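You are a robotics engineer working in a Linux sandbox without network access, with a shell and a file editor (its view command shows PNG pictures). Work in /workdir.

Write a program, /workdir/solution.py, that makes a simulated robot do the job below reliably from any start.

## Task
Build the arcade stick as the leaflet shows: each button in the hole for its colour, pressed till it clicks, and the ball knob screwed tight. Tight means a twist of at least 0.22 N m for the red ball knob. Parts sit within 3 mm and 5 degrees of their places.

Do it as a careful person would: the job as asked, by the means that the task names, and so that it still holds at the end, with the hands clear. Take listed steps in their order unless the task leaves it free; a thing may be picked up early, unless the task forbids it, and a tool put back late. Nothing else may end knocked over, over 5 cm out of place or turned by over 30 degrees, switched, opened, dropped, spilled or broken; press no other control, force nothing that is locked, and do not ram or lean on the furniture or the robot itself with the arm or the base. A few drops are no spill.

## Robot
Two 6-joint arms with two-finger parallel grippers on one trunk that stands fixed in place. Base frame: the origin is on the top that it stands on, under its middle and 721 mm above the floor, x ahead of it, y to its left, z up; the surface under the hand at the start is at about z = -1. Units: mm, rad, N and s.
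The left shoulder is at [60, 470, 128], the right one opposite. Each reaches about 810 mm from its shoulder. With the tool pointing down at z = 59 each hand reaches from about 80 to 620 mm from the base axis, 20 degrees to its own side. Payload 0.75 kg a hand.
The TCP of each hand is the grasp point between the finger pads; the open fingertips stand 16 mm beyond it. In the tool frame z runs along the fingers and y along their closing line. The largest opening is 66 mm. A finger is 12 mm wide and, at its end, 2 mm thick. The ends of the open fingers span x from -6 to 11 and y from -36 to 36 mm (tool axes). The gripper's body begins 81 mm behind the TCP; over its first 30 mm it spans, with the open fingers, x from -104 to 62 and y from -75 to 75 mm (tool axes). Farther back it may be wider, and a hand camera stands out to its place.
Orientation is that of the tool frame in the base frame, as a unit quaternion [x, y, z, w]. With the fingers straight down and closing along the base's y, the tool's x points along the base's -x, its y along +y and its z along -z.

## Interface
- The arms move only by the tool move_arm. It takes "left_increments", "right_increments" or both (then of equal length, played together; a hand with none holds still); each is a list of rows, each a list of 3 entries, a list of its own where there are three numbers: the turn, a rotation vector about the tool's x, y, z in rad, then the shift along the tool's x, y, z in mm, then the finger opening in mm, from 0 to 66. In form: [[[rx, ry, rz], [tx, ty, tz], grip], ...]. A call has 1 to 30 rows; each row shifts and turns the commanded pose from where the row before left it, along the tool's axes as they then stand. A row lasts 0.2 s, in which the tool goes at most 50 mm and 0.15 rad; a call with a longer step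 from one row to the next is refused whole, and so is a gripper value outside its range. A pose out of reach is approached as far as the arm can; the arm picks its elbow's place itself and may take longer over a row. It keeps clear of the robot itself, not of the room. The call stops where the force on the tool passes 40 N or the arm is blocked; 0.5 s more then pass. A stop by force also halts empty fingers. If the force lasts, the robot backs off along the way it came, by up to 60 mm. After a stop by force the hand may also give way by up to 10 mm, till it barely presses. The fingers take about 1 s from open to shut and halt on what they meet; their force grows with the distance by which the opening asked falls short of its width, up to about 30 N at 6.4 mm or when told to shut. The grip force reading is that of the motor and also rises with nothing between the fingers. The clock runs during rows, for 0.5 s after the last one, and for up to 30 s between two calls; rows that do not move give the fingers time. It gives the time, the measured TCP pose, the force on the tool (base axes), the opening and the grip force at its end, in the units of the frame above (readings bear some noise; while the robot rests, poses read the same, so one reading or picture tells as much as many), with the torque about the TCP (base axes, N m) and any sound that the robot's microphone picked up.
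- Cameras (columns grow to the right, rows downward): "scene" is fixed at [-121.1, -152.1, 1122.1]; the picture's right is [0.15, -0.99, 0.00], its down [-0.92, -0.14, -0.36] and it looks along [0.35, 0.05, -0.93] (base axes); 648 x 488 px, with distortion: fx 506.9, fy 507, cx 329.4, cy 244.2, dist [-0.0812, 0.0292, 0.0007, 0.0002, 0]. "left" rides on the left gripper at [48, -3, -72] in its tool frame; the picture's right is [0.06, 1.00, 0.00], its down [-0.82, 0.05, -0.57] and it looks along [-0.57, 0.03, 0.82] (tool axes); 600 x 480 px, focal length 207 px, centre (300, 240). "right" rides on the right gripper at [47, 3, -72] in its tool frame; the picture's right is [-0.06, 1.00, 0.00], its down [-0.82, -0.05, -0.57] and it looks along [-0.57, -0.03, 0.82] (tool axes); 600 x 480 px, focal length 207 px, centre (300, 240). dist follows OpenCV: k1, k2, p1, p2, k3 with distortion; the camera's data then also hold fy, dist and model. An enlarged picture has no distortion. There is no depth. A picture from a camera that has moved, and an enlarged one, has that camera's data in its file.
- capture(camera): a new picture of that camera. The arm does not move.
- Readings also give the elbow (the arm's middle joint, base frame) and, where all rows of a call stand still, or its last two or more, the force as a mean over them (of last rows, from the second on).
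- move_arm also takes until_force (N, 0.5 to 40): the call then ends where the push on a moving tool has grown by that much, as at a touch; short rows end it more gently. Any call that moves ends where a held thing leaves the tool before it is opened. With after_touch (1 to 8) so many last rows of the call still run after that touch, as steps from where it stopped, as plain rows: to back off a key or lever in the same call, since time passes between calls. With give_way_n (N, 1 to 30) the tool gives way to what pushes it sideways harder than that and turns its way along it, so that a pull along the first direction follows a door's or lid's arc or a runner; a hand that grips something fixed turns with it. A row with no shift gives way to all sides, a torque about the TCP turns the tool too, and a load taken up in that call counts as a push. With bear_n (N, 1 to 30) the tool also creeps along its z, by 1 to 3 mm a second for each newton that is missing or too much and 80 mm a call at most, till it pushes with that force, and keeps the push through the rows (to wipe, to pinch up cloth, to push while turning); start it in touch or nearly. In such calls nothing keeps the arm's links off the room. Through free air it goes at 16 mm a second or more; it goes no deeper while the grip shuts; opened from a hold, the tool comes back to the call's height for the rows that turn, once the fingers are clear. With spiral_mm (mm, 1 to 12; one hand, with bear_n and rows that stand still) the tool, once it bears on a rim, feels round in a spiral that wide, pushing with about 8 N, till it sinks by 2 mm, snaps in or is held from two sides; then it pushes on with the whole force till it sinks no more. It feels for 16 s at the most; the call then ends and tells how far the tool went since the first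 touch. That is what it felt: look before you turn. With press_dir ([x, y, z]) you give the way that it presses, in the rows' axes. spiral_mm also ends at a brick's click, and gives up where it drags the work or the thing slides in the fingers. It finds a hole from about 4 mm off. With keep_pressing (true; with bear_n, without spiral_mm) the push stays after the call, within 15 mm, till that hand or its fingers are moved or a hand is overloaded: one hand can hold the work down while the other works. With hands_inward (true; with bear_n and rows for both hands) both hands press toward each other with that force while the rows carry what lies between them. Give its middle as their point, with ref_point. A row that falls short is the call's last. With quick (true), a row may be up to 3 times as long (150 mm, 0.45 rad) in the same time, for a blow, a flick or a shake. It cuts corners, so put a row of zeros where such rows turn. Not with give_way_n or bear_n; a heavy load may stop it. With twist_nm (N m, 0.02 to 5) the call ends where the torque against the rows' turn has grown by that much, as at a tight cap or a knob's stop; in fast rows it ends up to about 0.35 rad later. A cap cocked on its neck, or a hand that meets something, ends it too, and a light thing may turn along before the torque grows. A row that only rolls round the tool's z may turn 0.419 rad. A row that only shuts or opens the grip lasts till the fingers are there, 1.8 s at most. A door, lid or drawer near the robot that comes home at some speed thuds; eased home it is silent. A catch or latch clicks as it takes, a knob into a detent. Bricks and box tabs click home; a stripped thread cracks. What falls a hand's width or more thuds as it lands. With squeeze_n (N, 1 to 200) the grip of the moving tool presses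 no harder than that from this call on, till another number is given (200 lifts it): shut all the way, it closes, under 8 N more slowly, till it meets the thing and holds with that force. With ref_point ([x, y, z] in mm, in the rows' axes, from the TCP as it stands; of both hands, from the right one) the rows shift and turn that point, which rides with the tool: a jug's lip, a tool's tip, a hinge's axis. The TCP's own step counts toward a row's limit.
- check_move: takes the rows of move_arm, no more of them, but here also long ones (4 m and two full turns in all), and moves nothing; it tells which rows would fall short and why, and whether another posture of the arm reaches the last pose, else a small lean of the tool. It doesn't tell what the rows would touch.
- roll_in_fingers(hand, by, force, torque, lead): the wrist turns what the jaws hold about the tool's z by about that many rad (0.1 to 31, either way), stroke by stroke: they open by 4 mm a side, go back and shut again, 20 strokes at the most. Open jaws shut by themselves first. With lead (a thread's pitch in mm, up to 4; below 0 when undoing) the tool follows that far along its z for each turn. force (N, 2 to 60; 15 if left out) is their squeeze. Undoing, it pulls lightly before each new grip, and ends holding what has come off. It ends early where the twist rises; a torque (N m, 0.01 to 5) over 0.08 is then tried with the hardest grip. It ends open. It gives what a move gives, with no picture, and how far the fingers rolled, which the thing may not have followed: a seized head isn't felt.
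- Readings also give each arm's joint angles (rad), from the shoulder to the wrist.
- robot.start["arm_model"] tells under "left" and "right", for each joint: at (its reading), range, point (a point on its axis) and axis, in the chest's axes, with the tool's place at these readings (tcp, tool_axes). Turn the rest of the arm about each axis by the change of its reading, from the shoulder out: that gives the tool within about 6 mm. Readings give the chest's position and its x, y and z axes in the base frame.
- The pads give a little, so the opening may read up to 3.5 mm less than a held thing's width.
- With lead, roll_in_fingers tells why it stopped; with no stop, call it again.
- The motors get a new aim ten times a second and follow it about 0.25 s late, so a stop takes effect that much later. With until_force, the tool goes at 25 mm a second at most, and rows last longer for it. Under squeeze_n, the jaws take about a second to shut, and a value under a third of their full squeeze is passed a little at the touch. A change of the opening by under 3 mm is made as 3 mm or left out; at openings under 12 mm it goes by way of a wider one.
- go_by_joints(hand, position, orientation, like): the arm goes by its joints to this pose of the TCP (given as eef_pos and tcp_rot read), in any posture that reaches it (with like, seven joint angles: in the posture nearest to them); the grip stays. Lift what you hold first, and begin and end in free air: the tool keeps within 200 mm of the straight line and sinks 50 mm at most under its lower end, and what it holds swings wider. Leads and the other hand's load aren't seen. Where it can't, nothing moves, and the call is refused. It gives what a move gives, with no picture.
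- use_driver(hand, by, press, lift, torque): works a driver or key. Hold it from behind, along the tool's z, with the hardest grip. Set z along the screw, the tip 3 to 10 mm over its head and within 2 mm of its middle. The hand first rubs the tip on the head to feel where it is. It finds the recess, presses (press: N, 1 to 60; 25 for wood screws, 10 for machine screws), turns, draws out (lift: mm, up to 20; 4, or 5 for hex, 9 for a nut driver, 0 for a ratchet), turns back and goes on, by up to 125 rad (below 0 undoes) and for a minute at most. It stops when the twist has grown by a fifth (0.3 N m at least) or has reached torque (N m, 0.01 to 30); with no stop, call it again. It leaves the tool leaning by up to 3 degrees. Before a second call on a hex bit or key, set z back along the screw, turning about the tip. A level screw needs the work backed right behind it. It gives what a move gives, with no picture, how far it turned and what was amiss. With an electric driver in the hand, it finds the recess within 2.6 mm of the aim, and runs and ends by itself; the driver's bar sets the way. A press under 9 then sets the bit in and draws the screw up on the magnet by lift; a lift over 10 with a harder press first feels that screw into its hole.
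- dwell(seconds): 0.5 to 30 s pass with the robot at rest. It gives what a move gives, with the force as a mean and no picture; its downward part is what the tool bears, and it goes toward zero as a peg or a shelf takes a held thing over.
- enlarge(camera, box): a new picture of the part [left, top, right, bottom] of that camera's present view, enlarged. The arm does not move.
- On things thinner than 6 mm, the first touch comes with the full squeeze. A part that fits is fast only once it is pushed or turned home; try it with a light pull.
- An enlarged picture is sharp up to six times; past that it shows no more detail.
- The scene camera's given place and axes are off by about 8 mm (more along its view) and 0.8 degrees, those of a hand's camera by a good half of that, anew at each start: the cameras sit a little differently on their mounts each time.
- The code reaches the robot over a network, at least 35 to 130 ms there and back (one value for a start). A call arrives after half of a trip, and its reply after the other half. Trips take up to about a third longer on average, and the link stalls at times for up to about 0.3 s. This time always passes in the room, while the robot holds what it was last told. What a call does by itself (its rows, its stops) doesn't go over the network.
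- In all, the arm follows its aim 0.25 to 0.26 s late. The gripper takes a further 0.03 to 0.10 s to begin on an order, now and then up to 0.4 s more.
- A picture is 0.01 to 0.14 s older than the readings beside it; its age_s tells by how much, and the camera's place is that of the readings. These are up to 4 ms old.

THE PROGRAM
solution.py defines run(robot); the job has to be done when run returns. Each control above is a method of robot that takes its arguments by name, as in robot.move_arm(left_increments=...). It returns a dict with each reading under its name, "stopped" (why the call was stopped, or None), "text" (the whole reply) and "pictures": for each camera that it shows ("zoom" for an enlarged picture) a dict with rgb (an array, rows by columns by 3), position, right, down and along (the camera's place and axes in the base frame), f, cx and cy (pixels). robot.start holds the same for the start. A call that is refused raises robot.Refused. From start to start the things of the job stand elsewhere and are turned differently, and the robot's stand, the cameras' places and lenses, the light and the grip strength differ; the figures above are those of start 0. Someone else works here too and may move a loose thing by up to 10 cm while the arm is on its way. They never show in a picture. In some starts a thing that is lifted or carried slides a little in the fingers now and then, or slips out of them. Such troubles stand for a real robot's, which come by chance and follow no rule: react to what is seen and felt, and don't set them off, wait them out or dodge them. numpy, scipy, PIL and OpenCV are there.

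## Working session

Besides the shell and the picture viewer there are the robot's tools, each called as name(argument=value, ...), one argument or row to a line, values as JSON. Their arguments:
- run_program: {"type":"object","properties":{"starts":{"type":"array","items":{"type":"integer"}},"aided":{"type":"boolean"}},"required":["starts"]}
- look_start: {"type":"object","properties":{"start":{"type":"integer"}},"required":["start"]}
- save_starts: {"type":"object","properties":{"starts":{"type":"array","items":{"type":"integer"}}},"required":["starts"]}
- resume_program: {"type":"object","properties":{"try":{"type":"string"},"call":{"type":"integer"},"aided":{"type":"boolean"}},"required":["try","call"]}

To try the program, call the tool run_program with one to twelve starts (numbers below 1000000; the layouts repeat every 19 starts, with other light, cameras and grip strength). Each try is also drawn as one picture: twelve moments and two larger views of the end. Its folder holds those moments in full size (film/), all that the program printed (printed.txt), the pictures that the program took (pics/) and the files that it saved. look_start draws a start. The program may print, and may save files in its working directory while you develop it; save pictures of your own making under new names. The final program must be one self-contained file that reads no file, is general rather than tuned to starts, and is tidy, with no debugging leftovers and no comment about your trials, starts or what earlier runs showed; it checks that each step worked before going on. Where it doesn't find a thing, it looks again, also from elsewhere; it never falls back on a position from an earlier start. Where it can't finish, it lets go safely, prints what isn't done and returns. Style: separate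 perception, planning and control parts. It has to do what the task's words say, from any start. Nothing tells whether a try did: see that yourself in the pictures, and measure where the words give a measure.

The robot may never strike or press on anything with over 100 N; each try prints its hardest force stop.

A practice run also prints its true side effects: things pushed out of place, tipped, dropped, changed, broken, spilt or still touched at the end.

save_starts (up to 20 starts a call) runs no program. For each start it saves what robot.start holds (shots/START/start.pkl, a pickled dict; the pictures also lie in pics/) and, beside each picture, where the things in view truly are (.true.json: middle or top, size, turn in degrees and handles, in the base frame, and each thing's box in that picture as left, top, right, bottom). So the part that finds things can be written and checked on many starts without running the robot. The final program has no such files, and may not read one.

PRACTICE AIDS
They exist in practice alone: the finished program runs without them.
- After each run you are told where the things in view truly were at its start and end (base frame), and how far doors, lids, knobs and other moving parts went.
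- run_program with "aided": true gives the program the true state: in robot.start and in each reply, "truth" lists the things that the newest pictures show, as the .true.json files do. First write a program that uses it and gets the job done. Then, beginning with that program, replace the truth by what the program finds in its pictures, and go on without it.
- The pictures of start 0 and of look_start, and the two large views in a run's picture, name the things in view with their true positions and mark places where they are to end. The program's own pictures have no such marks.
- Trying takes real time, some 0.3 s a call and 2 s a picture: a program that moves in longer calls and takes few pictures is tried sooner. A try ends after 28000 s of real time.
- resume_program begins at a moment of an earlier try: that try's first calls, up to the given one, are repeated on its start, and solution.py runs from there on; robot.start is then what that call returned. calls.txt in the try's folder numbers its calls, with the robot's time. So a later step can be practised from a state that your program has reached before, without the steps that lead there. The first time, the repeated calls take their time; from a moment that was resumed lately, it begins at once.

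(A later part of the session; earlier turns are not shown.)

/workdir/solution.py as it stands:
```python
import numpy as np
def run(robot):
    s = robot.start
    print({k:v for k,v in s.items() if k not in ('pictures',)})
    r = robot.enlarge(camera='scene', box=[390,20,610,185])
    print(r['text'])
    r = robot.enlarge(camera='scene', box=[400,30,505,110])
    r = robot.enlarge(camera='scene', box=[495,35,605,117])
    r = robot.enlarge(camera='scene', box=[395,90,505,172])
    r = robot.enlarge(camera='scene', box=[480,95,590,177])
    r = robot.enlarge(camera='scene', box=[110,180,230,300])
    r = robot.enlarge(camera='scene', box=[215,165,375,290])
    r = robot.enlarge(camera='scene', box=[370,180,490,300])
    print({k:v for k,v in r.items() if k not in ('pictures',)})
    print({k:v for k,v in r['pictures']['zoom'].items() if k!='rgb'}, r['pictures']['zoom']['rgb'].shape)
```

View /workdir/dev/m4.png

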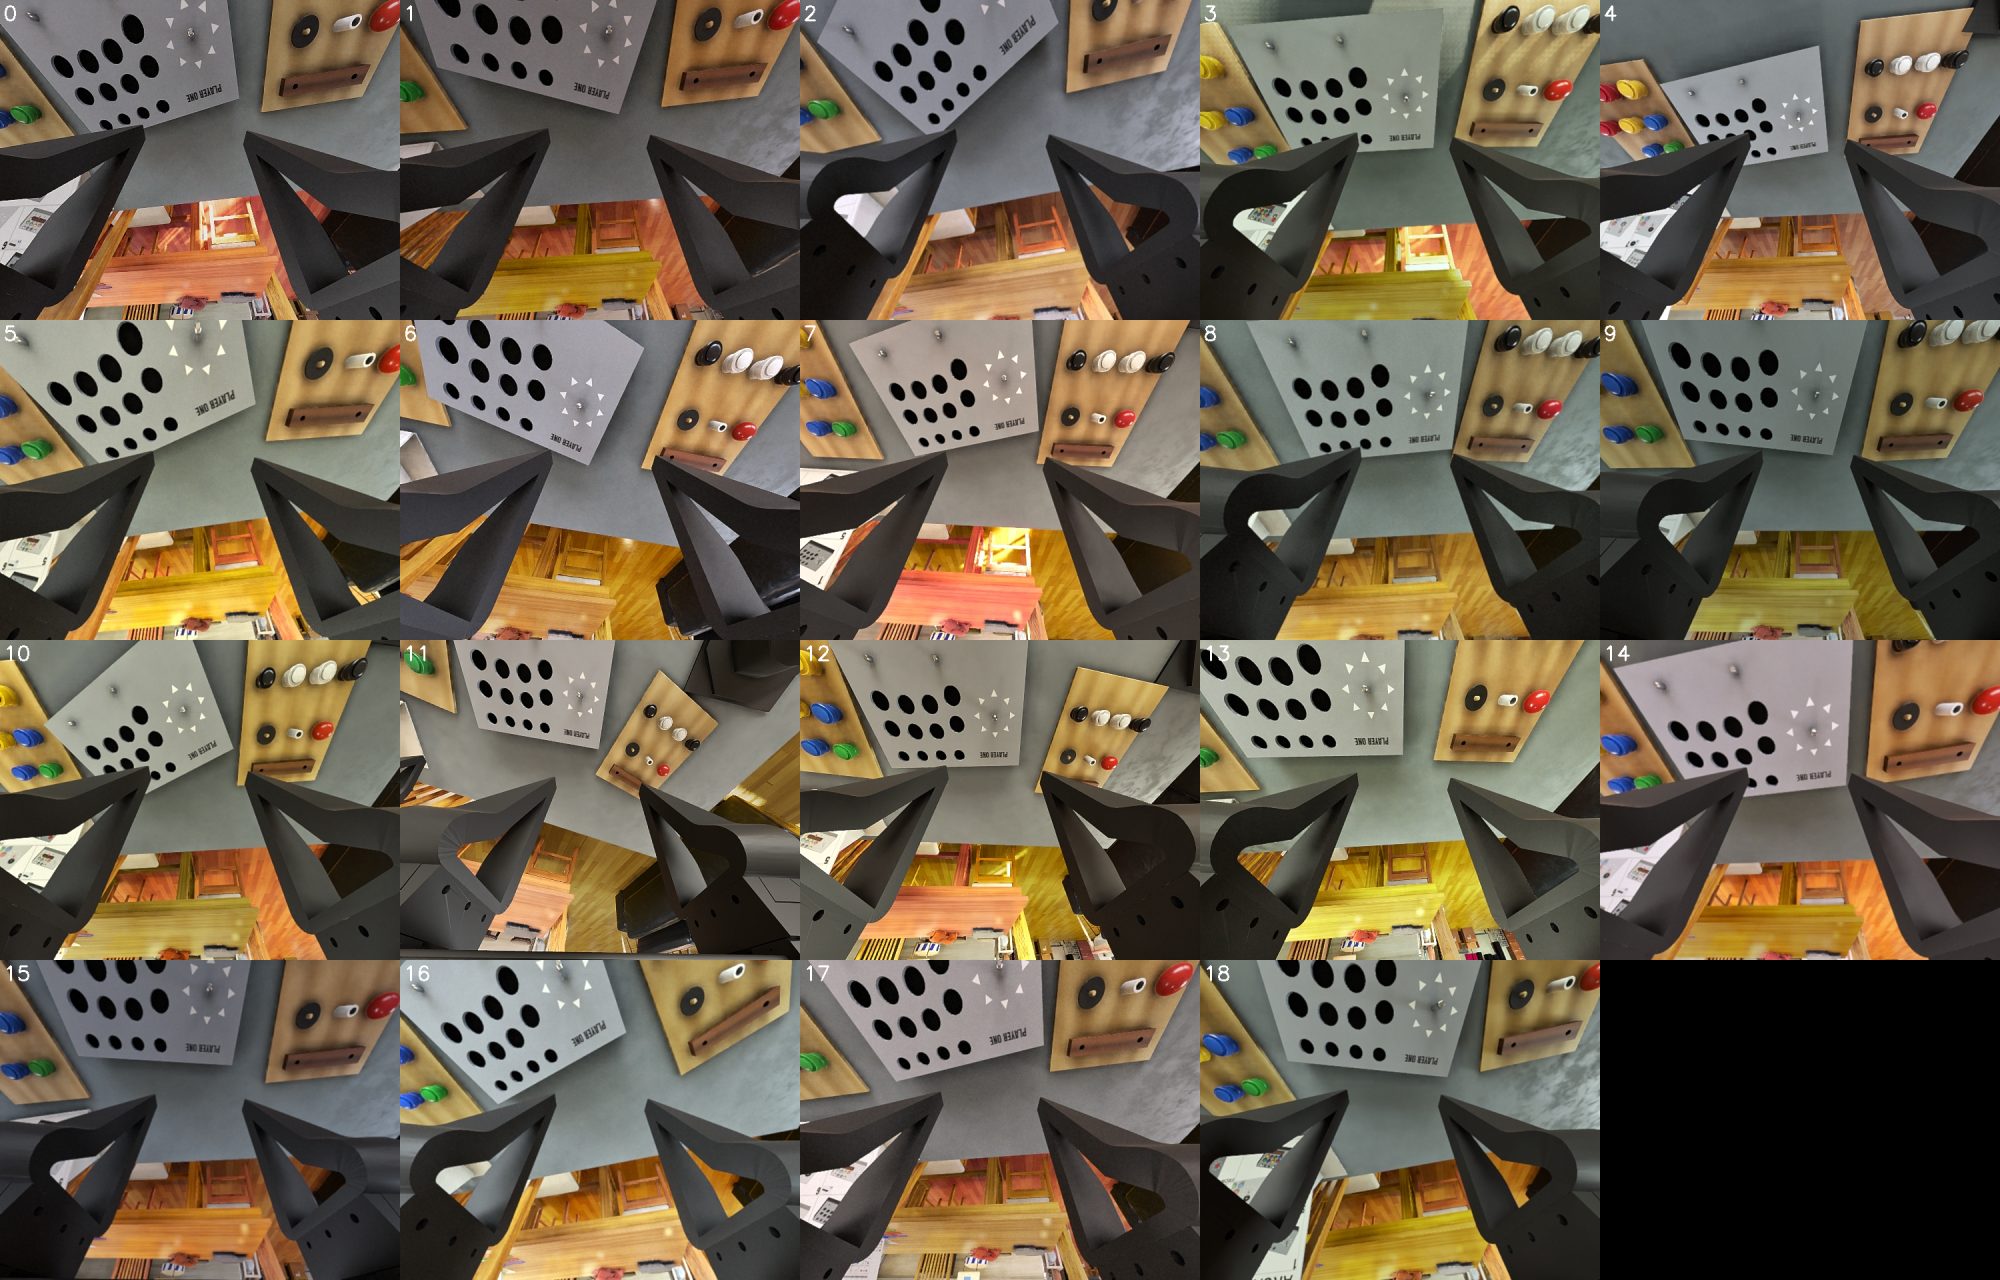

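```bash
cd /workdir; cat > dev/base0.py <<'EOF'
import numpy as np, time, pickle, os
from scipy.spatial.transform import Rotation as Rot
np.set_printoptions(precision=2,suppress=True,linewidth=200)
def down(yaw=0.0, lean=0.0):
    """yaw: heading of tool -x; lean>0: fingers point toward that heading."""
    return (Rot.from_euler('z',yaw)*Rot.from_euler('y',-lean)).as_matrix()@np.diag([-1.,1,-1])
class Arm:
    def __init__(s,robot,h):
        s.r=robot;s.h=h;s.take(robot.start);s.cp=s.p.copy();s.cR=s.R.copy();s.g=s.last[h+'_opening'];s.g=min(66,s.g)
    def take(s,r):
        s.last=r;s.p=np.array(r[s.h+'_eef_pos'],float);s.R=Rot.from_quat(r[s.h+'_tcp_rot']).as_matrix();return r
    def rows(s,p,R,g,v=30,w=0.12,still=0):
        rv=Rot.from_matrix(s.cR.T@R).as_rotvec();d=np.asarray(p,float)-s.cp
        n=max(1,int(np.ceil(max(np.linalg.norm(d)/v,np.linalg.norm(rv)/w))))
        rows=[];Rk=s.cR
        for i in range(n):
            rows.append([list(map(float,rv/n)),list(map(float,Rk.T@d/n)),float(g)]);Rk=Rk@Rot.from_rotvec(rv/n).as_matrix()
        return rows+[[[0,0,0],[0,0,0],float(g)]]*still
    def go(s,p=None,R=None,g=None,v=30,w=0.12,still=0,**kw):
        p=s.cp if p is None else p;R=s.cR if R is None else R;g=s.g if g is None else g
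        rows=s.rows(p,R,g,v,w,still);t=time.time()
        for k in range(0,len(rows),30):
            r=s.take(s.r.move_arm(**{s.h+'_increments':rows[k:k+30]},**kw))
        s.cp=np.array(p,float);s.cR=R;s.g=g
        print(s.h,'cmd',s.cp,'err',s.p-s.cp,'rot',np.degrees(Rot.from_matrix(s.R@s.cR.T).as_rotvec()),'F',r[s.h+'_force'],'g',r[s.h+'_opening'],'t',r['time_s'],r['stopped'],list(r.get('pictures',{})),round(time.time()-t,2))
        return r
EOF
cat dev/base0.py > solution.py; cat >> solution.py <<'EOF'
def run(robot):
    print(os.getcwd(), [m for m in dir(robot) if not m.startswith('_')])
    L=Arm(robot,'left');R=Arm(robot,'right')
    r=L.go(); print(r['text']); print(r.keys())
    L.go();L.go()
    R.go([230,-300,200],down())
    L.go([230,40,200],down())
    L.go();L.go()
    t=time.time();r=robot.capture(camera='left');print(time.time()-t,r['text'],r.keys())
    for d in ([1,0,0],[1,0,0],[1,0,0],[1,0,0],[1,0,0],[-1,0,0],[-1,0,0],[-1,0,0],[-1,0,0],[-1,0,0],[-1,0,0],[-1,0,0],[0,2,0],[0,2,0],[0,2,0],[0,-2,0],[0,-2,0],[0,-2,0],[0,-2,0],[0,0,2],[0,0,2],[0,0,2],[0,0,2],[0,0,-2],[0,0,-2],[0,0,-2],[0,0,-2]):
        L.go(L.cp+d)
    for g in (50,30,10,0):
        L.go(g=g);robot.capture(camera='left')
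    robot.enlarge(camera='left',box=[225,150,375,270])
    L.go(g=66)
    L.go([200,290,150],down());robot.capture(camera='left')
    robot.capture(camera='right')
    r=robot.check_move(left_increments=L.rows([500,-100,100],down(),66,v=200));print(r)
EOF
```

```text
(no output)
```

run_program(
  starts=[0],
)

```text
start 0: the program ran to its end; ended at 37 s after 49 calls; force stops 0; side effects: none; picture: runs/003_start0/film.png
truly, at the start (base frame, mm): arcade stick case middle [302.0, 5.0, 43.0], turned -71.0 degrees; wrist rest middle [321.0, 312.0, 14.0], turned -79.0 degrees; dust washer middle [260.0, 252.0, 15.0], turned -79.0 degrees; shaft sleeve middle [250.0, 304.0, 21.0], turned -79.0 degrees; small white button middle [172.0, 260.0, 22.0], turned -79.0 degrees; small black button middle [154.0, 350.0, 22.0], turned -79.0 degrees; small black button middle [180.0, 216.0, 22.0], turned -79.0 degrees; small white button middle [163.0, 305.0, 22.0], turned -79.0 degrees; large red button middle [344.0, -356.0, 22.0], turned -79.0 degrees; large yellow button middle [250.0, -251.0, 22.0], turned -79.0 degrees; large blue button middle [404.0, -283.0, 22.0], turned -79.0 degrees; large green button middle [273.0, -370.0, 22.0], turned -79.0 degrees; large blue button middle [321.0, -237.0, 22.0], turned -79.0 degrees; large green button middle [392.0, -223.0, 22.0], turned -79.0 degrees; large red button middle [261.0, -310.0, 22.0], turned -79.0 degrees; large yellow button middle [333.0, -296.0, 22.0], turned -79.0 degrees
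truly, at the end (base frame, mm): arcade stick case middle [302.0, 5.0, 43.0], turned -71.0 degrees; wrist rest middle [321.0, 312.0, 14.0], turned -79.0 degrees; dust washer middle [260.0, 252.0, 15.0], turned -79.0 degrees; shaft sleeve middle [250.0, 304.0, 21.0], turned -79.0 degrees; small white button middle [172.0, 260.0, 22.0], turned -79.0 degrees; small black button middle [154.0, 350.0, 22.0], turned -79.0 degrees; small black button middle [180.0, 216.0, 22.0], turned -79.0 degrees; small white button middle [163.0, 305.0, 22.0], turned -79.0 degrees; large red button middle [344.0, -356.0, 22.0], turned -79.0 degrees; large yellow button middle [250.0, -251.0, 22.0], turned -79.0 degrees; large blue button middle [404.0, -283.0, 22.0], turned -79.0 degrees; large green button middle [273.0, -370.0, 22.0], turned -79.0 degrees; large blue button middle [321.0, -237.0, 22.0], turned -79.0 degrees; large green button middle [392.0, -223.0, 22.0], turned -79.0 degrees; large red button middle [261.0, -310.0, 22.0], turned -79.0 degrees; large yellow button middle [333.0, -296.0, 22.0], turned -79.0 degrees
rr [-0.2 -2.1 -9.4] rot [1.49 0.34 0.23] F [3.8, -8.8, 2.3] g 66.0 t 18.7 None [] 0.56
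left cmd [228.  44. 200.] err [-0.2  0.  -9.4] rot [1.49 0.34 0.23] F [1.6, -2.1, 0.4] g 66.0 t 19.5 None [] 0.55
left cmd [228.  42. 200.] err [ 0.   1.  -7.6] rot [1.15 0.11 0.23] F [-0.5, 2.9, -2.5] g 66.0 t 20.3 None [] 0.57
left cmd [228.  40. 200.] err [ 0.8  0.8 -3.5] rot [ 0.46 -0.11  0.23] F [-1.7, 4.1, -4.0] g 66.0 t 21.0 None [] 0.58
left cmd [228.  38. 200.] err [ 0.6  1.7 -0.8] rot [ 0.23 -0.23  0.23] F [-2.0, 6.0, -3.2] g 66.0 t 22.0 None [] 0.68
left cmd [228.  38. 202.] err [ 0.2  1.5 -1.1] rot [ 0.23 -0.23  0.23] F [-1.7, 5.6, -3.8] g 66.0 t 22.7 None [] 0.85
left cmd [228.  38. 204.] err [0.2 0.8 2. ] rot [ 0.   -0.34  0.23] F [-2.0, 7.2, -3.0] g 66.0 t 23.5 None [] 0.55
left cmd [228.  38. 206.] err [0.1 1.  1.6] rot [ 0.   -0.34  0.23] F [-2.3, 6.4, -3.9] g 66.0 t 24.2 None [] 0.57
left cmd [228.  38. 208.] err [-0.1  0.9  1.9] rot [-0.11 -0.34  0.23] F [-1.8, 6.9, -2.9] g 66.0 t 25.0 None [] 0.55
left cmd [228.  38. 206.] err [-0.1  0.9  4. ] rot [-0.11 -0.34  0.23] F [-0.8, 1.8, 1.0] g 66.0 t 25.8 None [] 0.51
left cmd [228.  38. 204.] err [0.1 0.3 5.2] rot [-0.23 -0.46  0.23] F [1.6, -2.0, 2.9] g 66.0 t 26.5 None [] 0.55
left cmd [228.  38. 202.] err [0.2 0.6 4.2] rot [-0.11 -0.46  0.23] F [1.9, -3.4, 3.0] g 66.0 t 27.3 None [] 0.52
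left cmd [228.  38. 200.] err [0.4 0.3 3.7] rot [-0.11 -0.34  0.23] F [2.4, -3.0, 2.3] g 66.0 t 28.1 None [] 0.82
left cmd [228.  38. 200.] err [0.5 0.6 2.8] rot [-0.11 -0.57  0.23] F [1.3, -3.5, 2.4] g 50.0 t 29.0 None [] 0.68
left cmd [228.  38. 200.] err [0.  0.5 2.8] rot [-0.11 -0.34  0.23] F [0.2, -2.5, 1.4] g 30.0 t 30.2 None [] 0.82
left cmd [228.  38. 200.] err [0.4 0.6 2.8] rot [-0.11 -0.46  0.23] F [1.2, -1.6, 2.5] g 10.0 t 31.4 None [] 0.72
left cmd [228.  38. 200.] err [0.  0.5 2.8] rot [-0.11 -0.34  0.23] F [1.6, -1.1, 2.6] g 0.0 t 32.5 None [] 0.73
left cmd [228.  38. 200.] err [0.  0.4 2.7] rot [-0.11 -0.34  0.23] F [0.1, -1.9, 1.6] g 66.0 t 34.2 None [] 1.04
left cmd [200. 290. 150.] err [ 1.  -1.8  0.6] rot [0.11 0.23 0.11] F [1.8, -4.3, 1.3] g 66.0 t 36.5 None [] 1.73
{'stopped': None, 'text': 'left hand would fall short: row 3 (row 3: the arm is stretched; short by 146.0 mm and 0.0 rad; no clear posture reaches the last pose from here)', 'left hand would fall short': 'row 3 (row 3: the arm is stretched; short by 146.0 mm and 0.0 rad; no clear posture reaches the last pose from here)', 'pictures': {}}
```

```bash
cd /workdir; head -c 7500 runs/003_start0/printed.txt; ls runs/003_start0/pics
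```

```text
/workdir/runs/003_start0 ['Refused', 'start']
left cmd [340.6  98.9 221.5] err [0.  0.2 0.5] rot [0. 0. 0.] F [-4.7, 5.6, -4.6] g 66.0 t 0.8 None [] 0.61
time_s: 0.8
left_eef_pos: [340.6, 99.1, 222.0]
left_tcp_rot: [0.0, 1.0, 0.005, -0.003]
left_force: [-4.7, 5.6, -4.6]
left_mean force: [-3.01, 4.01, -3.07]
left_torque: [-0.2, -0.12, 0.01]
left_opening: 66.0
left_grasp_force: 0.1
left_joint angles: [0.923, 0.394, 0.0, 1.042, 0.0, 1.717, 0.922]
left_elbow: [163.1, 333.9, 381.9]
right_eef_pos: [304.9, -180.8, 254.7]
right_tcp_rot: [0.0, 1.0, -0.005, -0.002]
right_force: [0.7, -0.5, -0.7]
right_mean force: [-0.65, -1.22, -1.14]
right_torque: [0.03, 0.04, 0.08]
right_opening: 66.0
right_grasp_force: 0.0
right_joint angles: [0.871, 0.079, 0.0, 1.386, -0.003, 1.689, 0.869]
right_elbow: [113.0, -406.9, 422.0]
left joints allow a turn about the tool's z of: [3.84, -2.094]
chest position: [0.0, -0.1, 128.1]
chest axes: [[1.0, 0.0, 0.0], [0.0, 1.0, 0.0], [0.0, 0.0, 1.0]]
dict_keys(['stopped', 'text', 'time_s', 'left_eef_pos', 'left_tcp_rot', 'left_force', 'left_mean force', 'left_torque', 'left_opening', 'left_grasp_force', 'left_joint angles', 'left_elbow', 'right_eef_pos', 'right_tcp_rot', 'right_force', 'right_mean force', 'right_torque', 'right_opening', 'right_grasp_force', 'right_joint angles', 'right_elbow', "left joints allow a turn about the tool's z of", 'chest position', 'chest axes', 'pictures'])
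left cmd [340.6  98.9 221.5] err [0.  0.2 0.5] rot [0. 0. 0.] F [-4.1, 6.6, -3.8] g 66.0 t 1.5 None [] 0.58
left cmd [340.6  98.9 221.5] err [0.  0.2 0.5] rot [0. 0. 0.] F [-4.3, 6.5, -4.2] g 66.0 t 2.3 None [] 0.59
right cmd [ 230. -300.  200.] err [1.2 2.3 0.2] rot [-0.23  0.11  0.11] F [2.5, 3.7, 2.6] g 66.0 t 4.0 None [] 1.47
left cmd [230.  40. 200.] err [ 1.6 -0.2 -5.6] rot [1.15 0.23 0.  ] F [3.7, -7.1, 2.1] g 66.0 t 5.6 None [] 1.22
left cmd [230.  40. 200.] err [ 1.3 -0.6 -6.5] rot [1.15 0.11 0.11] F [3.1, -8.3, 2.6] g 66.0 t 6.4 None [] 1.05
left cmd [230.  40. 200.] err [ 1.3 -0.6 -6.5] rot [1.15 0.11 0.11] F [2.8, -7.8, 2.8] g 66.0 t 7.1 None [] 0.59
0.44376516342163086 taken dict_keys(['stopped', 'text', 'taken', 'pictures'])
left cmd [231.  40. 200.] err [ 0.3 -0.8 -6.5] rot [1.15 0.11 0.11] F [2.8, -6.9, 2.9] g 66.0 t 8.0 None [] 0.64
left cmd [232.  40. 200.] err [-0.7 -0.8 -6.5] rot [1.15 0.11 0.11] F [1.2, -5.6, 1.7] g 66.0 t 8.7 None [] 0.6
left cmd [233.  40. 200.] err [-1.4 -0.7 -6.5] rot [1.15 0.11 0.23] F [1.6, -4.0, 1.2] g 66.0 t 9.5 None [] 0.58
left cmd [234.  40. 200.] err [-2.3 -0.7 -6.5] rot [1.15 0.11 0.23] F [0.2, -0.3, -0.6] g 66.0 t 10.2 None [] 0.57
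left cmd [235.  40. 200.] err [-2.1 -0.2 -6.4] rot [1.15 0.11 0.11] F [-0.1, 0.5, -1.6] g 66.0 t 11.0 None [] 0.56
left cmd [234.  40. 200.] err [-0.9 -0.1 -6.4] rot [1.15 0.11 0.23] F [0.5, -1.5, 0.1] g 66.0 t 11.8 None [] 0.82
left cmd [233.  40. 200.] err [ 0.1 -0.1 -6.4] rot [1.15 0.11 0.23] F [0.9, -2.4, -0.5] g 66.0 t 12.5 None [] 0.55
left cmd [232.  40. 200.] err [ 1.1 -0.2 -6.4] rot [1.15 0.11 0.11] F [1.9, -2.5, 0.5] g 66.0 t 13.4 None [] 0.62
left cmd [231.  40. 200.] err [ 1.1 -0.5 -6.3] rot [1.15 0.11 0.11] F [2.0, -4.3, 0.5] g 66.0 t 14.2 None [] 0.56
left cmd [230.  40. 200.] err [ 1.6 -0.5 -6.9] rot [1.15 0.11 0.11] F [3.2, -6.8, 3.2] g 66.0 t 14.9 None [] 0.57
left cmd [229.  40. 200.] err [ 1.8 -0.9 -7.6] rot [1.15 0.11 0.11] F [3.5, -7.6, 3.4] g 66.0 t 15.7 None [] 0.57
left cmd [228.  40. 200.] err [ 1.9 -1.  -7.8] rot [1.15 0.11 0.23] F [3.1, -7.6, 3.1] g 66.0 t 16.4 None [] 0.56
left cmd [228.  42. 200.] err [  0.8  -1.9 -10.1] rot [1.49 0.34 0.23] F [3.4, -8.4, 1.8] g 66.0 t 17.2 None [] 0.89
left cmd [228.  44. 200.] err [ 0.6 -2.4 -9.9] rot [1.38 0.23 0.23] F [3.2, -8.8, 2.8] g 66.0 t 18.0 None [] 0.56
left cmd [228.  46. 200.] err [-0.2 -2.1 -9.4] rot [1.49 0.34 0.23] F [3.8, -8.8, 2.3] g 66.0 t 18.7 None [] 0.56
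left cmd [228.  44. 200.] err [-0.2  0.  -9.4] rot [1.49 0.34 0.23] F [1.6, -2.1, 0.4] g 66.0 t 19.5 None [] 0.55
left cmd [228.  42. 200.] err [ 0.   1.  -7.6] rot [1.15 0.11 0.23] F [-0.5, 2.9, -2.5] g 66.0 t 20.3 None [] 0.57
left cmd [228.  40. 200.] err [ 0.8  0.8 -3.5] rot [ 0.46 -0.11  0.23] F [-1.7, 4.1, -4.0] g 66.0 t 21.0 None [] 0.58
left cmd [228.  38. 200.] err [ 0.6  1.7 -0.8] rot [ 0.23 -0.23  0.23] F [-2.0, 6.0, -3.2] g 66.0 t 22.0 None [] 0.68
left cmd [228.  38. 202.] err [ 0.2  1.5 -1.1] rot [ 0.23 -0.23  0.23] F [-1.7, 5.6, -3.8] g 66.0 t 22.7 None [] 0.85
left cmd [228.  38. 204.] err [0.2 0.8 2. ] rot [ 0.   -0.34  0.23] F [-2.0, 7.2, -3.0] g 66.0 t 23.5 None [] 0.55
left cmd [228.  38. 206.] err [0.1 1.  1.6] rot [ 0.   -0.34  0.23] F [-2.3, 6.4, -3.9] g 66.0 t 24.2 None [] 0.57
left cmd [228.  38. 208.] err [-0.1  0.9  1.9] rot [-0.11 -0.34  0.23] F [-1.8, 6.9, -2.9] g 66.0 t 25.0 None [] 0.55
left cmd [228.  38. 206.] err [-0.1  0.9  4. ] rot [-0.11 -0.34  0.23] F [-0.8, 1.8, 1.0] g 66.0 t 25.8 None [] 0.51
left cmd [228.  38. 204.] err [0.1 0.3 5.2] rot [-0.23 -0.46  0.23] F [1.6, -2.0, 2.9] g 66.0 t 26.5 None [] 0.55
left cmd [228.  38. 202.] err [0.2 0.6 4.2] rot [-0.11 -0.46  0.23] F [1.9, -3.4, 3.0] g 66.0 t 27.3 None [] 0.52
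left cmd [228.  38. 200.] err [0.4 0.3 3.7] rot [-0.11 -0.34  0.23] F [2.4, -3.0, 2.3] g 66.0 t 28.1 None [] 0.82
left cmd [228.  38. 200.] err [0.5 0.6 2.8] rot [-0.11 -0.57  0.23] F [1.3, -3.5, 2.4] g 50.0 t 29.0 None [] 0.68
left cmd [228.  38. 200.] err [0.  0.5 2.8] rot [-0.11 -0.34  0.23] F [0.2, -2.5, 1.4] g 30.0 t 30.2 None [] 0.82
left cmd [228.  38. 200.] err [0.4 0.6 2.8] rot [-0.11 -0.46  0.23] F [1.2, -1.6, 2.5] g 10.0 t 31.4 None [] 0.72
left cmd [228.  38. 200.] err [0.  0.5 2.8] rot [-0.11 -0.34  0.23] F [1.6, -1.1, 2.6] g 0.0 t 32.5 None [] 0.73
left cmd [228.  38. 200.] err [0.  0.4 2.7] rot [-0.11 -0.34  0.23] F [0.1, -1.9, 1.6] g 66.0 t 34.2 None [] 1.04
left cmd [200. 290. 150.] err [ 1.  -1.8  0.6] rot [0.11 0.23 0.11] F [1.8, -4.3, 1.3] g 66.0 t 36.5 None [] 1.73
{'stopped': None, 'text': 'left hand would fall short: row 3 (row 3: the arm is stretched; short by 146.0 mm and 0.0 rad; no clear posture reaches the last pose from here)', 'left hand would fall short': 'row 3 (row 3: the arm is stretched; short by 146.0 mm and 0.0 rad; no clear posture reaches the last pose from here)', 'pictures': {}}
000_left.json
000_left.png
000_right.json
000_right.png
000_scene.json
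000_scene.png
009_left.json
009_left.png
042_left.json
042_left.png
044_left.json
044_left.png
046_left.json
046_left.png
049_left.json
049_left.png
050_zoom.json
050_zoom.png
053_left.json
053_left.png
054_right.json
054_right.png
```

```bash
cd /workdir; cat > dev/tile.py <<'EOF'
import sys,cv2,numpy as np
out,cols,sc=sys.argv[1],int(sys.argv[2]),float(sys.argv[3])
ims=[]
for f in sys.argv[4:]:
    im=cv2.imread(f); 
    if ims: im=cv2.resize(im,(ims[0].shape[1],ims[0].shape[0]),interpolation=cv2.INTER_AREA)
    else: im=cv2.resize(im,None,fx=sc,fy=sc,interpolation=cv2.INTER_AREA)
    cv2.putText(im,f.split('/')[-1][:-4],(3,im.shape[0]-6),0,0.5,(0,255,255),1); ims.append(im)
while len(ims)%cols: ims.append(ims[0]*0)
cv2.imwrite(out,np.vstack([np.hstack(ims[i:i+cols]) for i in range(0,len(ims),cols)]))
EOF
cd runs/003_start0/pics; python3 ../../../dev/tile.py /workdir/dev/t.png 3 1 009_left.png 044_left.png 049_left.png 050_zoom.png 053_left.png 054_right.png
```

```text
(no output)
```

View /workdir/dev/t.png

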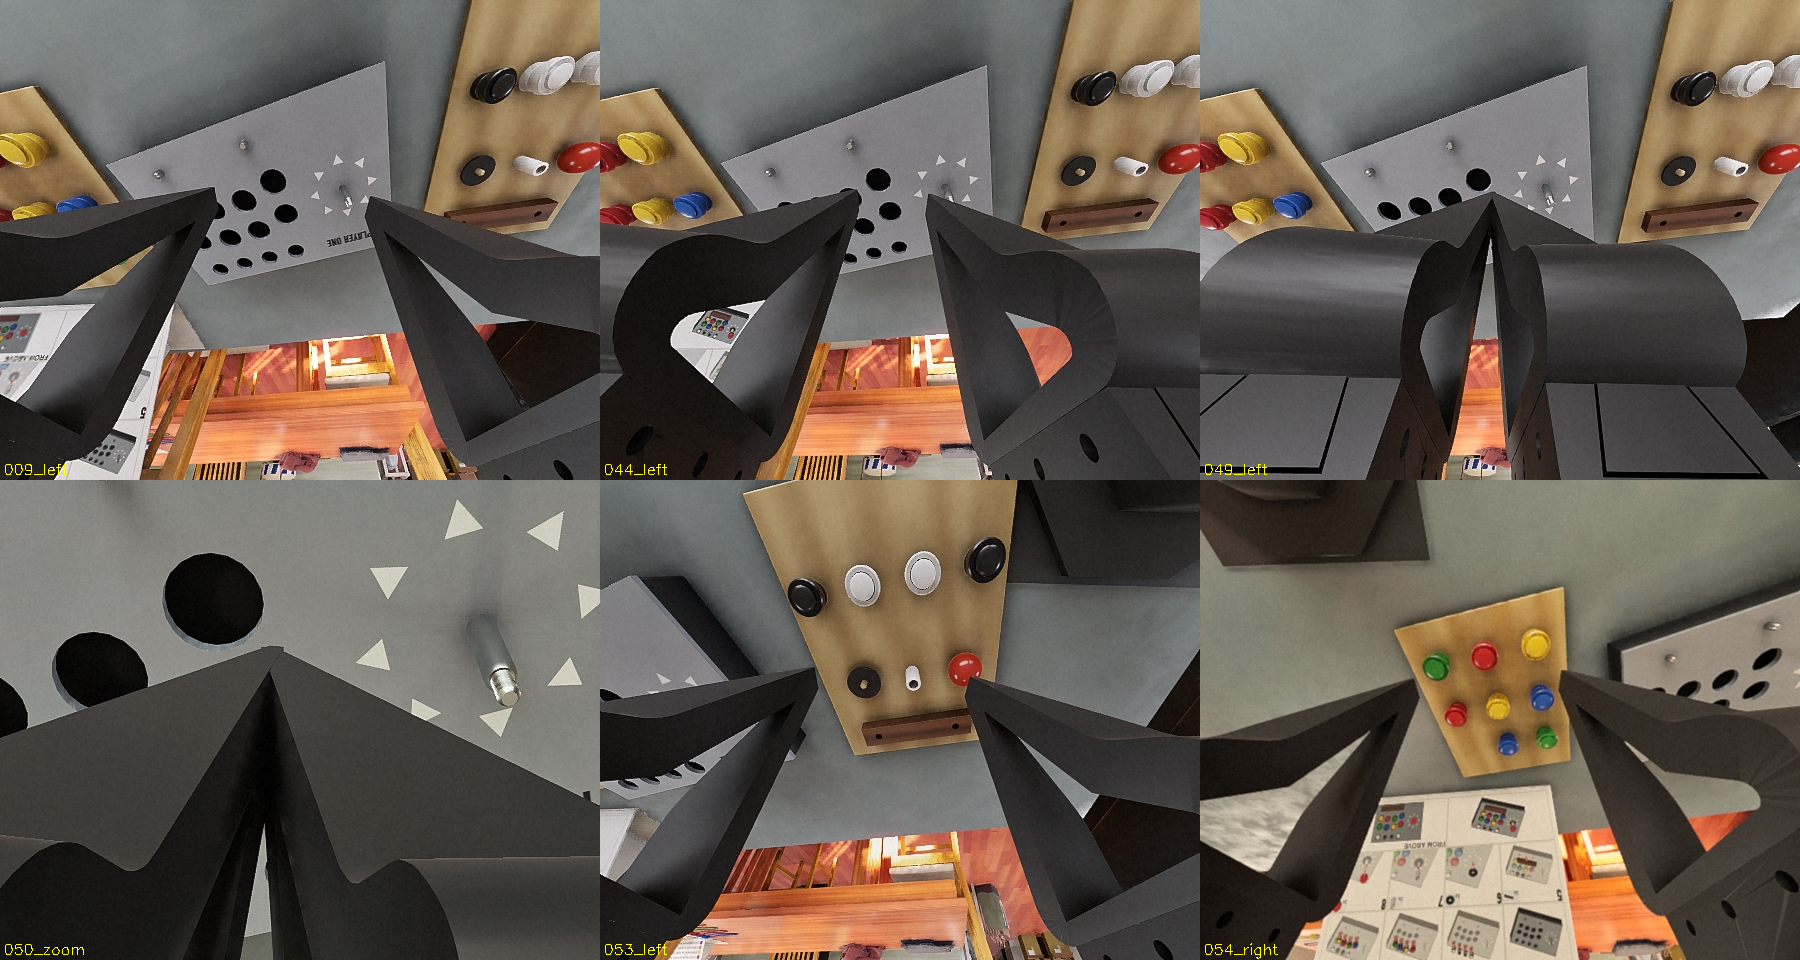

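```bash
cd /workdir; cat >> dev/base0.py <<'EOF'
class Log:
    def __init__(s,robot): s._r=robot;s.start=robot.start;s.Refused=robot.Refused;s.calls=[('start',{},s.slim(robot.start))]
    def slim(s,r):
        r=dict(r);r['pictures']={k:{a:b for a,b in v.items() if a!='rgb'} for k,v in r.get('pictures',{}).items()};return r
    def __getattr__(s,n):
        def f(**kw):
            r=getattr(s._r,n)(**kw);s.calls.append((n,kw,s.slim(r)));return r
        return f
    def save(s): pickle.dump(s.calls,open('log.pkl','wb'))
def run(robot):
    r=Log(robot)
    try: main(r)
    finally: r.save()
EOF
cat dev/base0.py > solution.py; cat >> solution.py <<'EOF'
rad=np.radians
def zoom_at(robot,h,pic,P,k):
    d=np.array(P)-pic['position'];u=pic['cx']+pic['f']*(d@pic['right'])/(d@pic['along']);v=pic['cy']+pic['f']*(d@pic['down'])/(d@pic['along'])
    H,W=pic['rgb'].shape[:2];w,hh=W/k,H/k
    l=np.clip(u-w/2,0,W-w);t=np.clip(v-hh/2,0,H-hh)
    return robot.enlarge(camera=h,box=[int(l),int(t),int(l+w),int(t+hh)])
def main(robot):
    L=Arm(robot,'left');R=Arm(robot,'right')
    L.go([150,250,330],down());R.go([150,-250,330],down())
    L.go([300,480,330],down());R.go([300,-520,330],down())
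    p=robot.capture(camera='scene')['pictures']['scene']
    zoom_at(robot,'scene',p,[285,-60,36],3.3)
    zoom_at(robot,'scene',p,[235,250,10],3)
    zoom_at(robot,'scene',p,[330,-370,10],3)
    R.go([200,-300,250],down())
    def shots(h,pts):
        p=robot.capture(camera=h)['pictures'][h]
        for P,k in pts: zoom_at(robot,h,p,P,k)
    L.go([300,-20,240],down());shots('left',[([285,-130,36],2.5),([285,0,36],2.5)])
    L.go([150,100,200],down(rad(-30),rad(35)))
    L.go([170,90,90],down(rad(-30),rad(35)));shots('left',[([285,35,60],3),([225,-40,45],3),([300,-80,36],3)])
    L.go([150,100,200],down(rad(0),rad(0)))
    L.go([150,120,200],down(rad(70),rad(0)))
    L.go([150,140,50],down(rad(70),rad(0)));shots('left',[([256,195,13],3),([252,249,19],3),([249,300,19],3),([170,200,19],3)])
    L.go([150,140,200],down(rad(0),rad(0)))
    L.go([260,250,200],down());shots('left',[([270,250,13],3),([170,250,19],3)])
    L.go([260,250,80],down());shots('left',[([256,195,13],3),([252,249,19],3),([249,300,19],3)])
    L.go([260,150,200],down())
    R.go([330,-370,200],down());shots('right',[([330,-370,13],2.5)])
    R.go([160,-200,200],down(rad(-40),0))
    R.go([190,-250,60],down(rad(-40),rad(30)));shots('right',[([260,-320,19],3),([260,-320,19],6)])
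    R.go([190,-250,200],down())
    # hands look at each other
    R.go([280,-60,200],down(rad(90),rad(0)))
    L.go([280,60,230],down(rad(-90),rad(50)));shots('left',[([280,-60,220],2),([280,-60,200],4)])
    R.go(g=0);shots('left',[([280,-60,220],2),([280,-60,200],5)])
    R.go([280,-60,200],down(rad(0),rad(0)));shots('left',[([280,-60,220],2),([280,-60,200],5)])
    p=robot.capture(camera='scene')['pictures']['scene']
    zoom_at(robot,'scene',p,[280,0,300],2)
EOF
```

```text
(no output)
```

run_program(
  starts=[3],
  aided=true,
)

```text
start 3: the program ran to its end; ended at 56 s after 62 calls; force stops 0; side effects: none; picture: runs/004_start3/film.png
truly, at the start (base frame, mm): arcade stick case middle [285.0, -60.0, 43.0], turned -82.0 degrees; wrist rest middle [327.0, 250.0, 12.0], turned -86.0 degrees; dust washer middle [256.0, 195.0, 13.0], turned -86.0 degrees; shaft sleeve middle [252.0, 249.0, 19.0], turned -86.0 degrees; small white button middle [164.0, 214.0, 21.0], turned -86.0 degrees; small black button middle [157.0, 310.0, 21.0], turned -86.0 degrees; small black button middle [167.0, 166.0, 21.0], turned -86.0 degrees; small white button middle [161.0, 262.0, 21.0], turned -86.0 degrees; large red button middle [358.0, -408.0, 21.0], turned -79.0 degrees; large yellow button middle [255.0, -301.0, 21.0], turned -79.0 degrees; large blue button middle [426.0, -332.0, 21.0], turned -79.0 degrees; large green button middle [278.0, -423.0, 21.0], turned -79.0 degrees; large blue button middle [334.0, -286.0, 21.0], turned -79.0 degrees; large green button middle [414.0, -271.0, 21.0], turned -79.0 degrees; large red button middle [266.0, -362.0, 21.0], turned -79.0 degrees; large yellow button middle [346.0, -347.0,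 21.0], turned -79.0 degrees
truly, at the end (base frame, mm): arcade stick case middle [285.0, -60.0, 43.0], turned -82.0 degrees; wrist rest middle [327.0, 250.0, 12.0], turned -86.0 degrees; dust washer middle [256.0, 195.0, 13.0], turned -86.0 degrees; shaft sleeve middle [252.0, 249.0, 19.0], turned -86.0 degrees; small white button middle [164.0, 214.0, 21.0], turned -86.0 degrees; small black button middle [157.0, 310.0, 21.0], turned -86.0 degrees; small black button middle [167.0, 166.0, 21.0], turned -86.0 degrees; small white button middle [161.0, 262.0, 21.0], turned -86.0 degrees; large red button middle [358.0, -408.0, 21.0], turned -79.0 degrees; large yellow button middle [255.0, -301.0, 21.0], turned -79.0 degrees; large blue button middle [426.0, -332.0, 21.0], turned -79.0 degrees; large green button middle [278.0, -423.0, 21.0], turned -79.0 degrees; large blue button middle [334.0, -286.0, 21.0], turned -79.0 degrees; large green button middle [414.0, -271.0, 21.0], turned -79.0 degrees; large red button middle [266.0, -362.0, 21.0], turned -79.0 degrees; large yellow button middle [346.0, -347.0, 21.0], turned -79.0 degrees
ne [] 1.16
left cmd [300. 480. 330.] err [-5.2  2.6 -1.8] rot [-1.03  0.11  0.  ] F [-3.6, -1.5, -3.7] g 65.9 t 7.1 None [] 1.53
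right cmd [ 300. -520.  330.] err [-5.2  0.6 -1.5] rot [0.69 0.46 0.11] F [-4.4, 1.0, -5.0] g 65.9 t 9.8 None [] 1.9
right cmd [ 200. -300.  250.] err [-0.2 -2.6  5. ] rot [ 0.69 -0.57  0.  ] F [1.3, 1.2, 3.7] g 65.9 t 12.3 None [] 1.39
left cmd [300. -20. 240.] err [-0.9 34.8 11.7] rot [-0.46 -0.34 -0.11] F [-2.6, 3.0, -1.7] g 65.9 t 16.2 None [] 2.29
left cmd [150. 100. 200.] err [-0.9 31.1  2.5] rot [ 0.35 -0.35  0.51] F [0.1, -5.6, 1.3] g 65.9 t 18.6 None [] 1.36
left cmd [170.  90.  90.] err [-1.6 31.2 14. ] rot [-1.36 -0.57  0.21] F [-1.1, -0.3, 1.6] g 65.9 t 19.9 None [] 0.83
left cmd [150. 100. 200.] err [-1.6 35.2  8.4] rot [-0.92 -1.03 -0.46] F [-2.2, 5.3, -2.8] g 65.9 t 22.2 None [] 1.26
left cmd [150. 120. 200.] err [ 0.1 30.9  1.5] rot [ 0.42 -0.4  -0.36] F [2.2, -5.9, 1.6] g 65.9 t 24.9 None [] 1.84
left cmd [150. 140.  50.] err [ 0.9 29.4 13. ] rot [-1.22 -0.85 -0.11] F [-0.9, -0.7, 2.5] g 65.9 t 26.7 None [] 1.12
left cmd [150. 140. 200.] err [-0.5 32.9 -2. ] rot [ 0.57 -0.23  0.34] F [-0.2, -1.0, -3.8] g 65.9 t 29.7 None [] 1.69
left cmd [260. 250. 200.] err [ 0.7 30.3  3.3] rot [-0.46 -0.11 -0.11] F [3.5, -3.8, 1.3] g 65.9 t 31.4 None [] 1.29
left cmd [260. 250.  80.] err [ 1.4 31.5 11.6] rot [-1.26 -0.92  0.23] F [-0.3, 0.5, 2.9] g 65.9 t 32.9 None [] 0.86
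left cmd [260. 150. 200.] err [-1.1 35.6  8.1] rot [-1.15 -0.46  0.  ] F [-2.1, 4.2, -1.9] g 65.9 t 34.9 None [] 1.17
right cmd [ 330. -370.  200.] err [-4.5 -0.7  0.9] rot [0.   0.34 0.11] F [-4.4, -1.2, -2.9] g 65.9 t 36.6 None [] 1.33
right cmd [ 160. -200.  200.] err [-1.5 -5.4 -0.3] rot [-0.29 -0.14  0.38] F [-2.1, -5.5, -1.9] g 65.9 t 39.1 None [] 1.47
right cmd [ 190. -250.   60.] err [1.3 1.9 6. ] rot [ 0.81 -0.29 -0.33] F [1.2, 1.1, 2.3] g 65.9 t 40.8 None [] 1.07
right cmd [ 190. -250.  200.] err [-0.7 -1.3 -7. ] rot [-1.26 -0.11  0.23] F [-1.4, -0.1, -3.7] g 65.9 t 43.1 None [] 1.4
right cmd [280. -60. 200.] err [-1.  -2.3  1.1] rot [-0.08 -0.24 -0.32] F [-3.6, -8.6, -3.9] g 65.9 t 46.6 None [] 2.21
left cmd [280.  60. 230.] err [-2.5 35.3  8.3] rot [-0.38 -0.51  0.06] F [-3.3, 1.8, -2.2] g 65.9 t 50.1 None [] 2.44
right cmd [280. -60. 200.] err [-0.9 -1.9  0.8] rot [-0.16 -0.16  0.  ] F [-3.5, -5.7, -2.2] g 0.0 t 51.8 None [] 0.9
right cmd [280. -60. 200.] err [-1.8 -1.9  0.6] rot [-0.34 -0.23  0.46] F [-4.2, -7.5, -3.4] g 0.0 t 55.3 None [] 2.31
```

```bash
cd /workdir/runs/004_start3/pics; ls *.png | tr '\n' ' '; F=($(ls *.png | tail -n +4)); python3 ../../../dev/tile.py /workdir/dev/t.png 4 0.75 ${F[@]:0:16};  python3 ../../../dev/tile.py /workdir/dev/t2.png 4 0.8 ${F[@]:16:12}; python3 ../../../dev/tile.py /workdir/dev/t3.png 4 0.8 ${F[@]:28:12}
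```

```text
000_left.png 000_right.png 000_scene.png 006_scene.png 007_zoom.png 008_zoom.png 009_zoom.png 013_left.png 014_zoom.png 015_zoom.png 018_left.png 019_zoom.png 020_zoom.png 021_zoom.png 026_left.png 027_zoom.png 028_zoom.png 029_zoom.png 030_zoom.png 034_left.png 035_zoom.png 036_zoom.png 038_left.png 039_zoom.png 040_zoom.png 041_zoom.png 045_right.png 046_zoom.png 050_right.png 051_zoom.png 052_zoom.png 057_left.png 058_zoom.png 059_zoom.png 062_left.png 063_zoom.png 064_zoom.png 066_left.png 067_zoom.png 068_zoom.png 069_scene.png 070_zoom.png 
```

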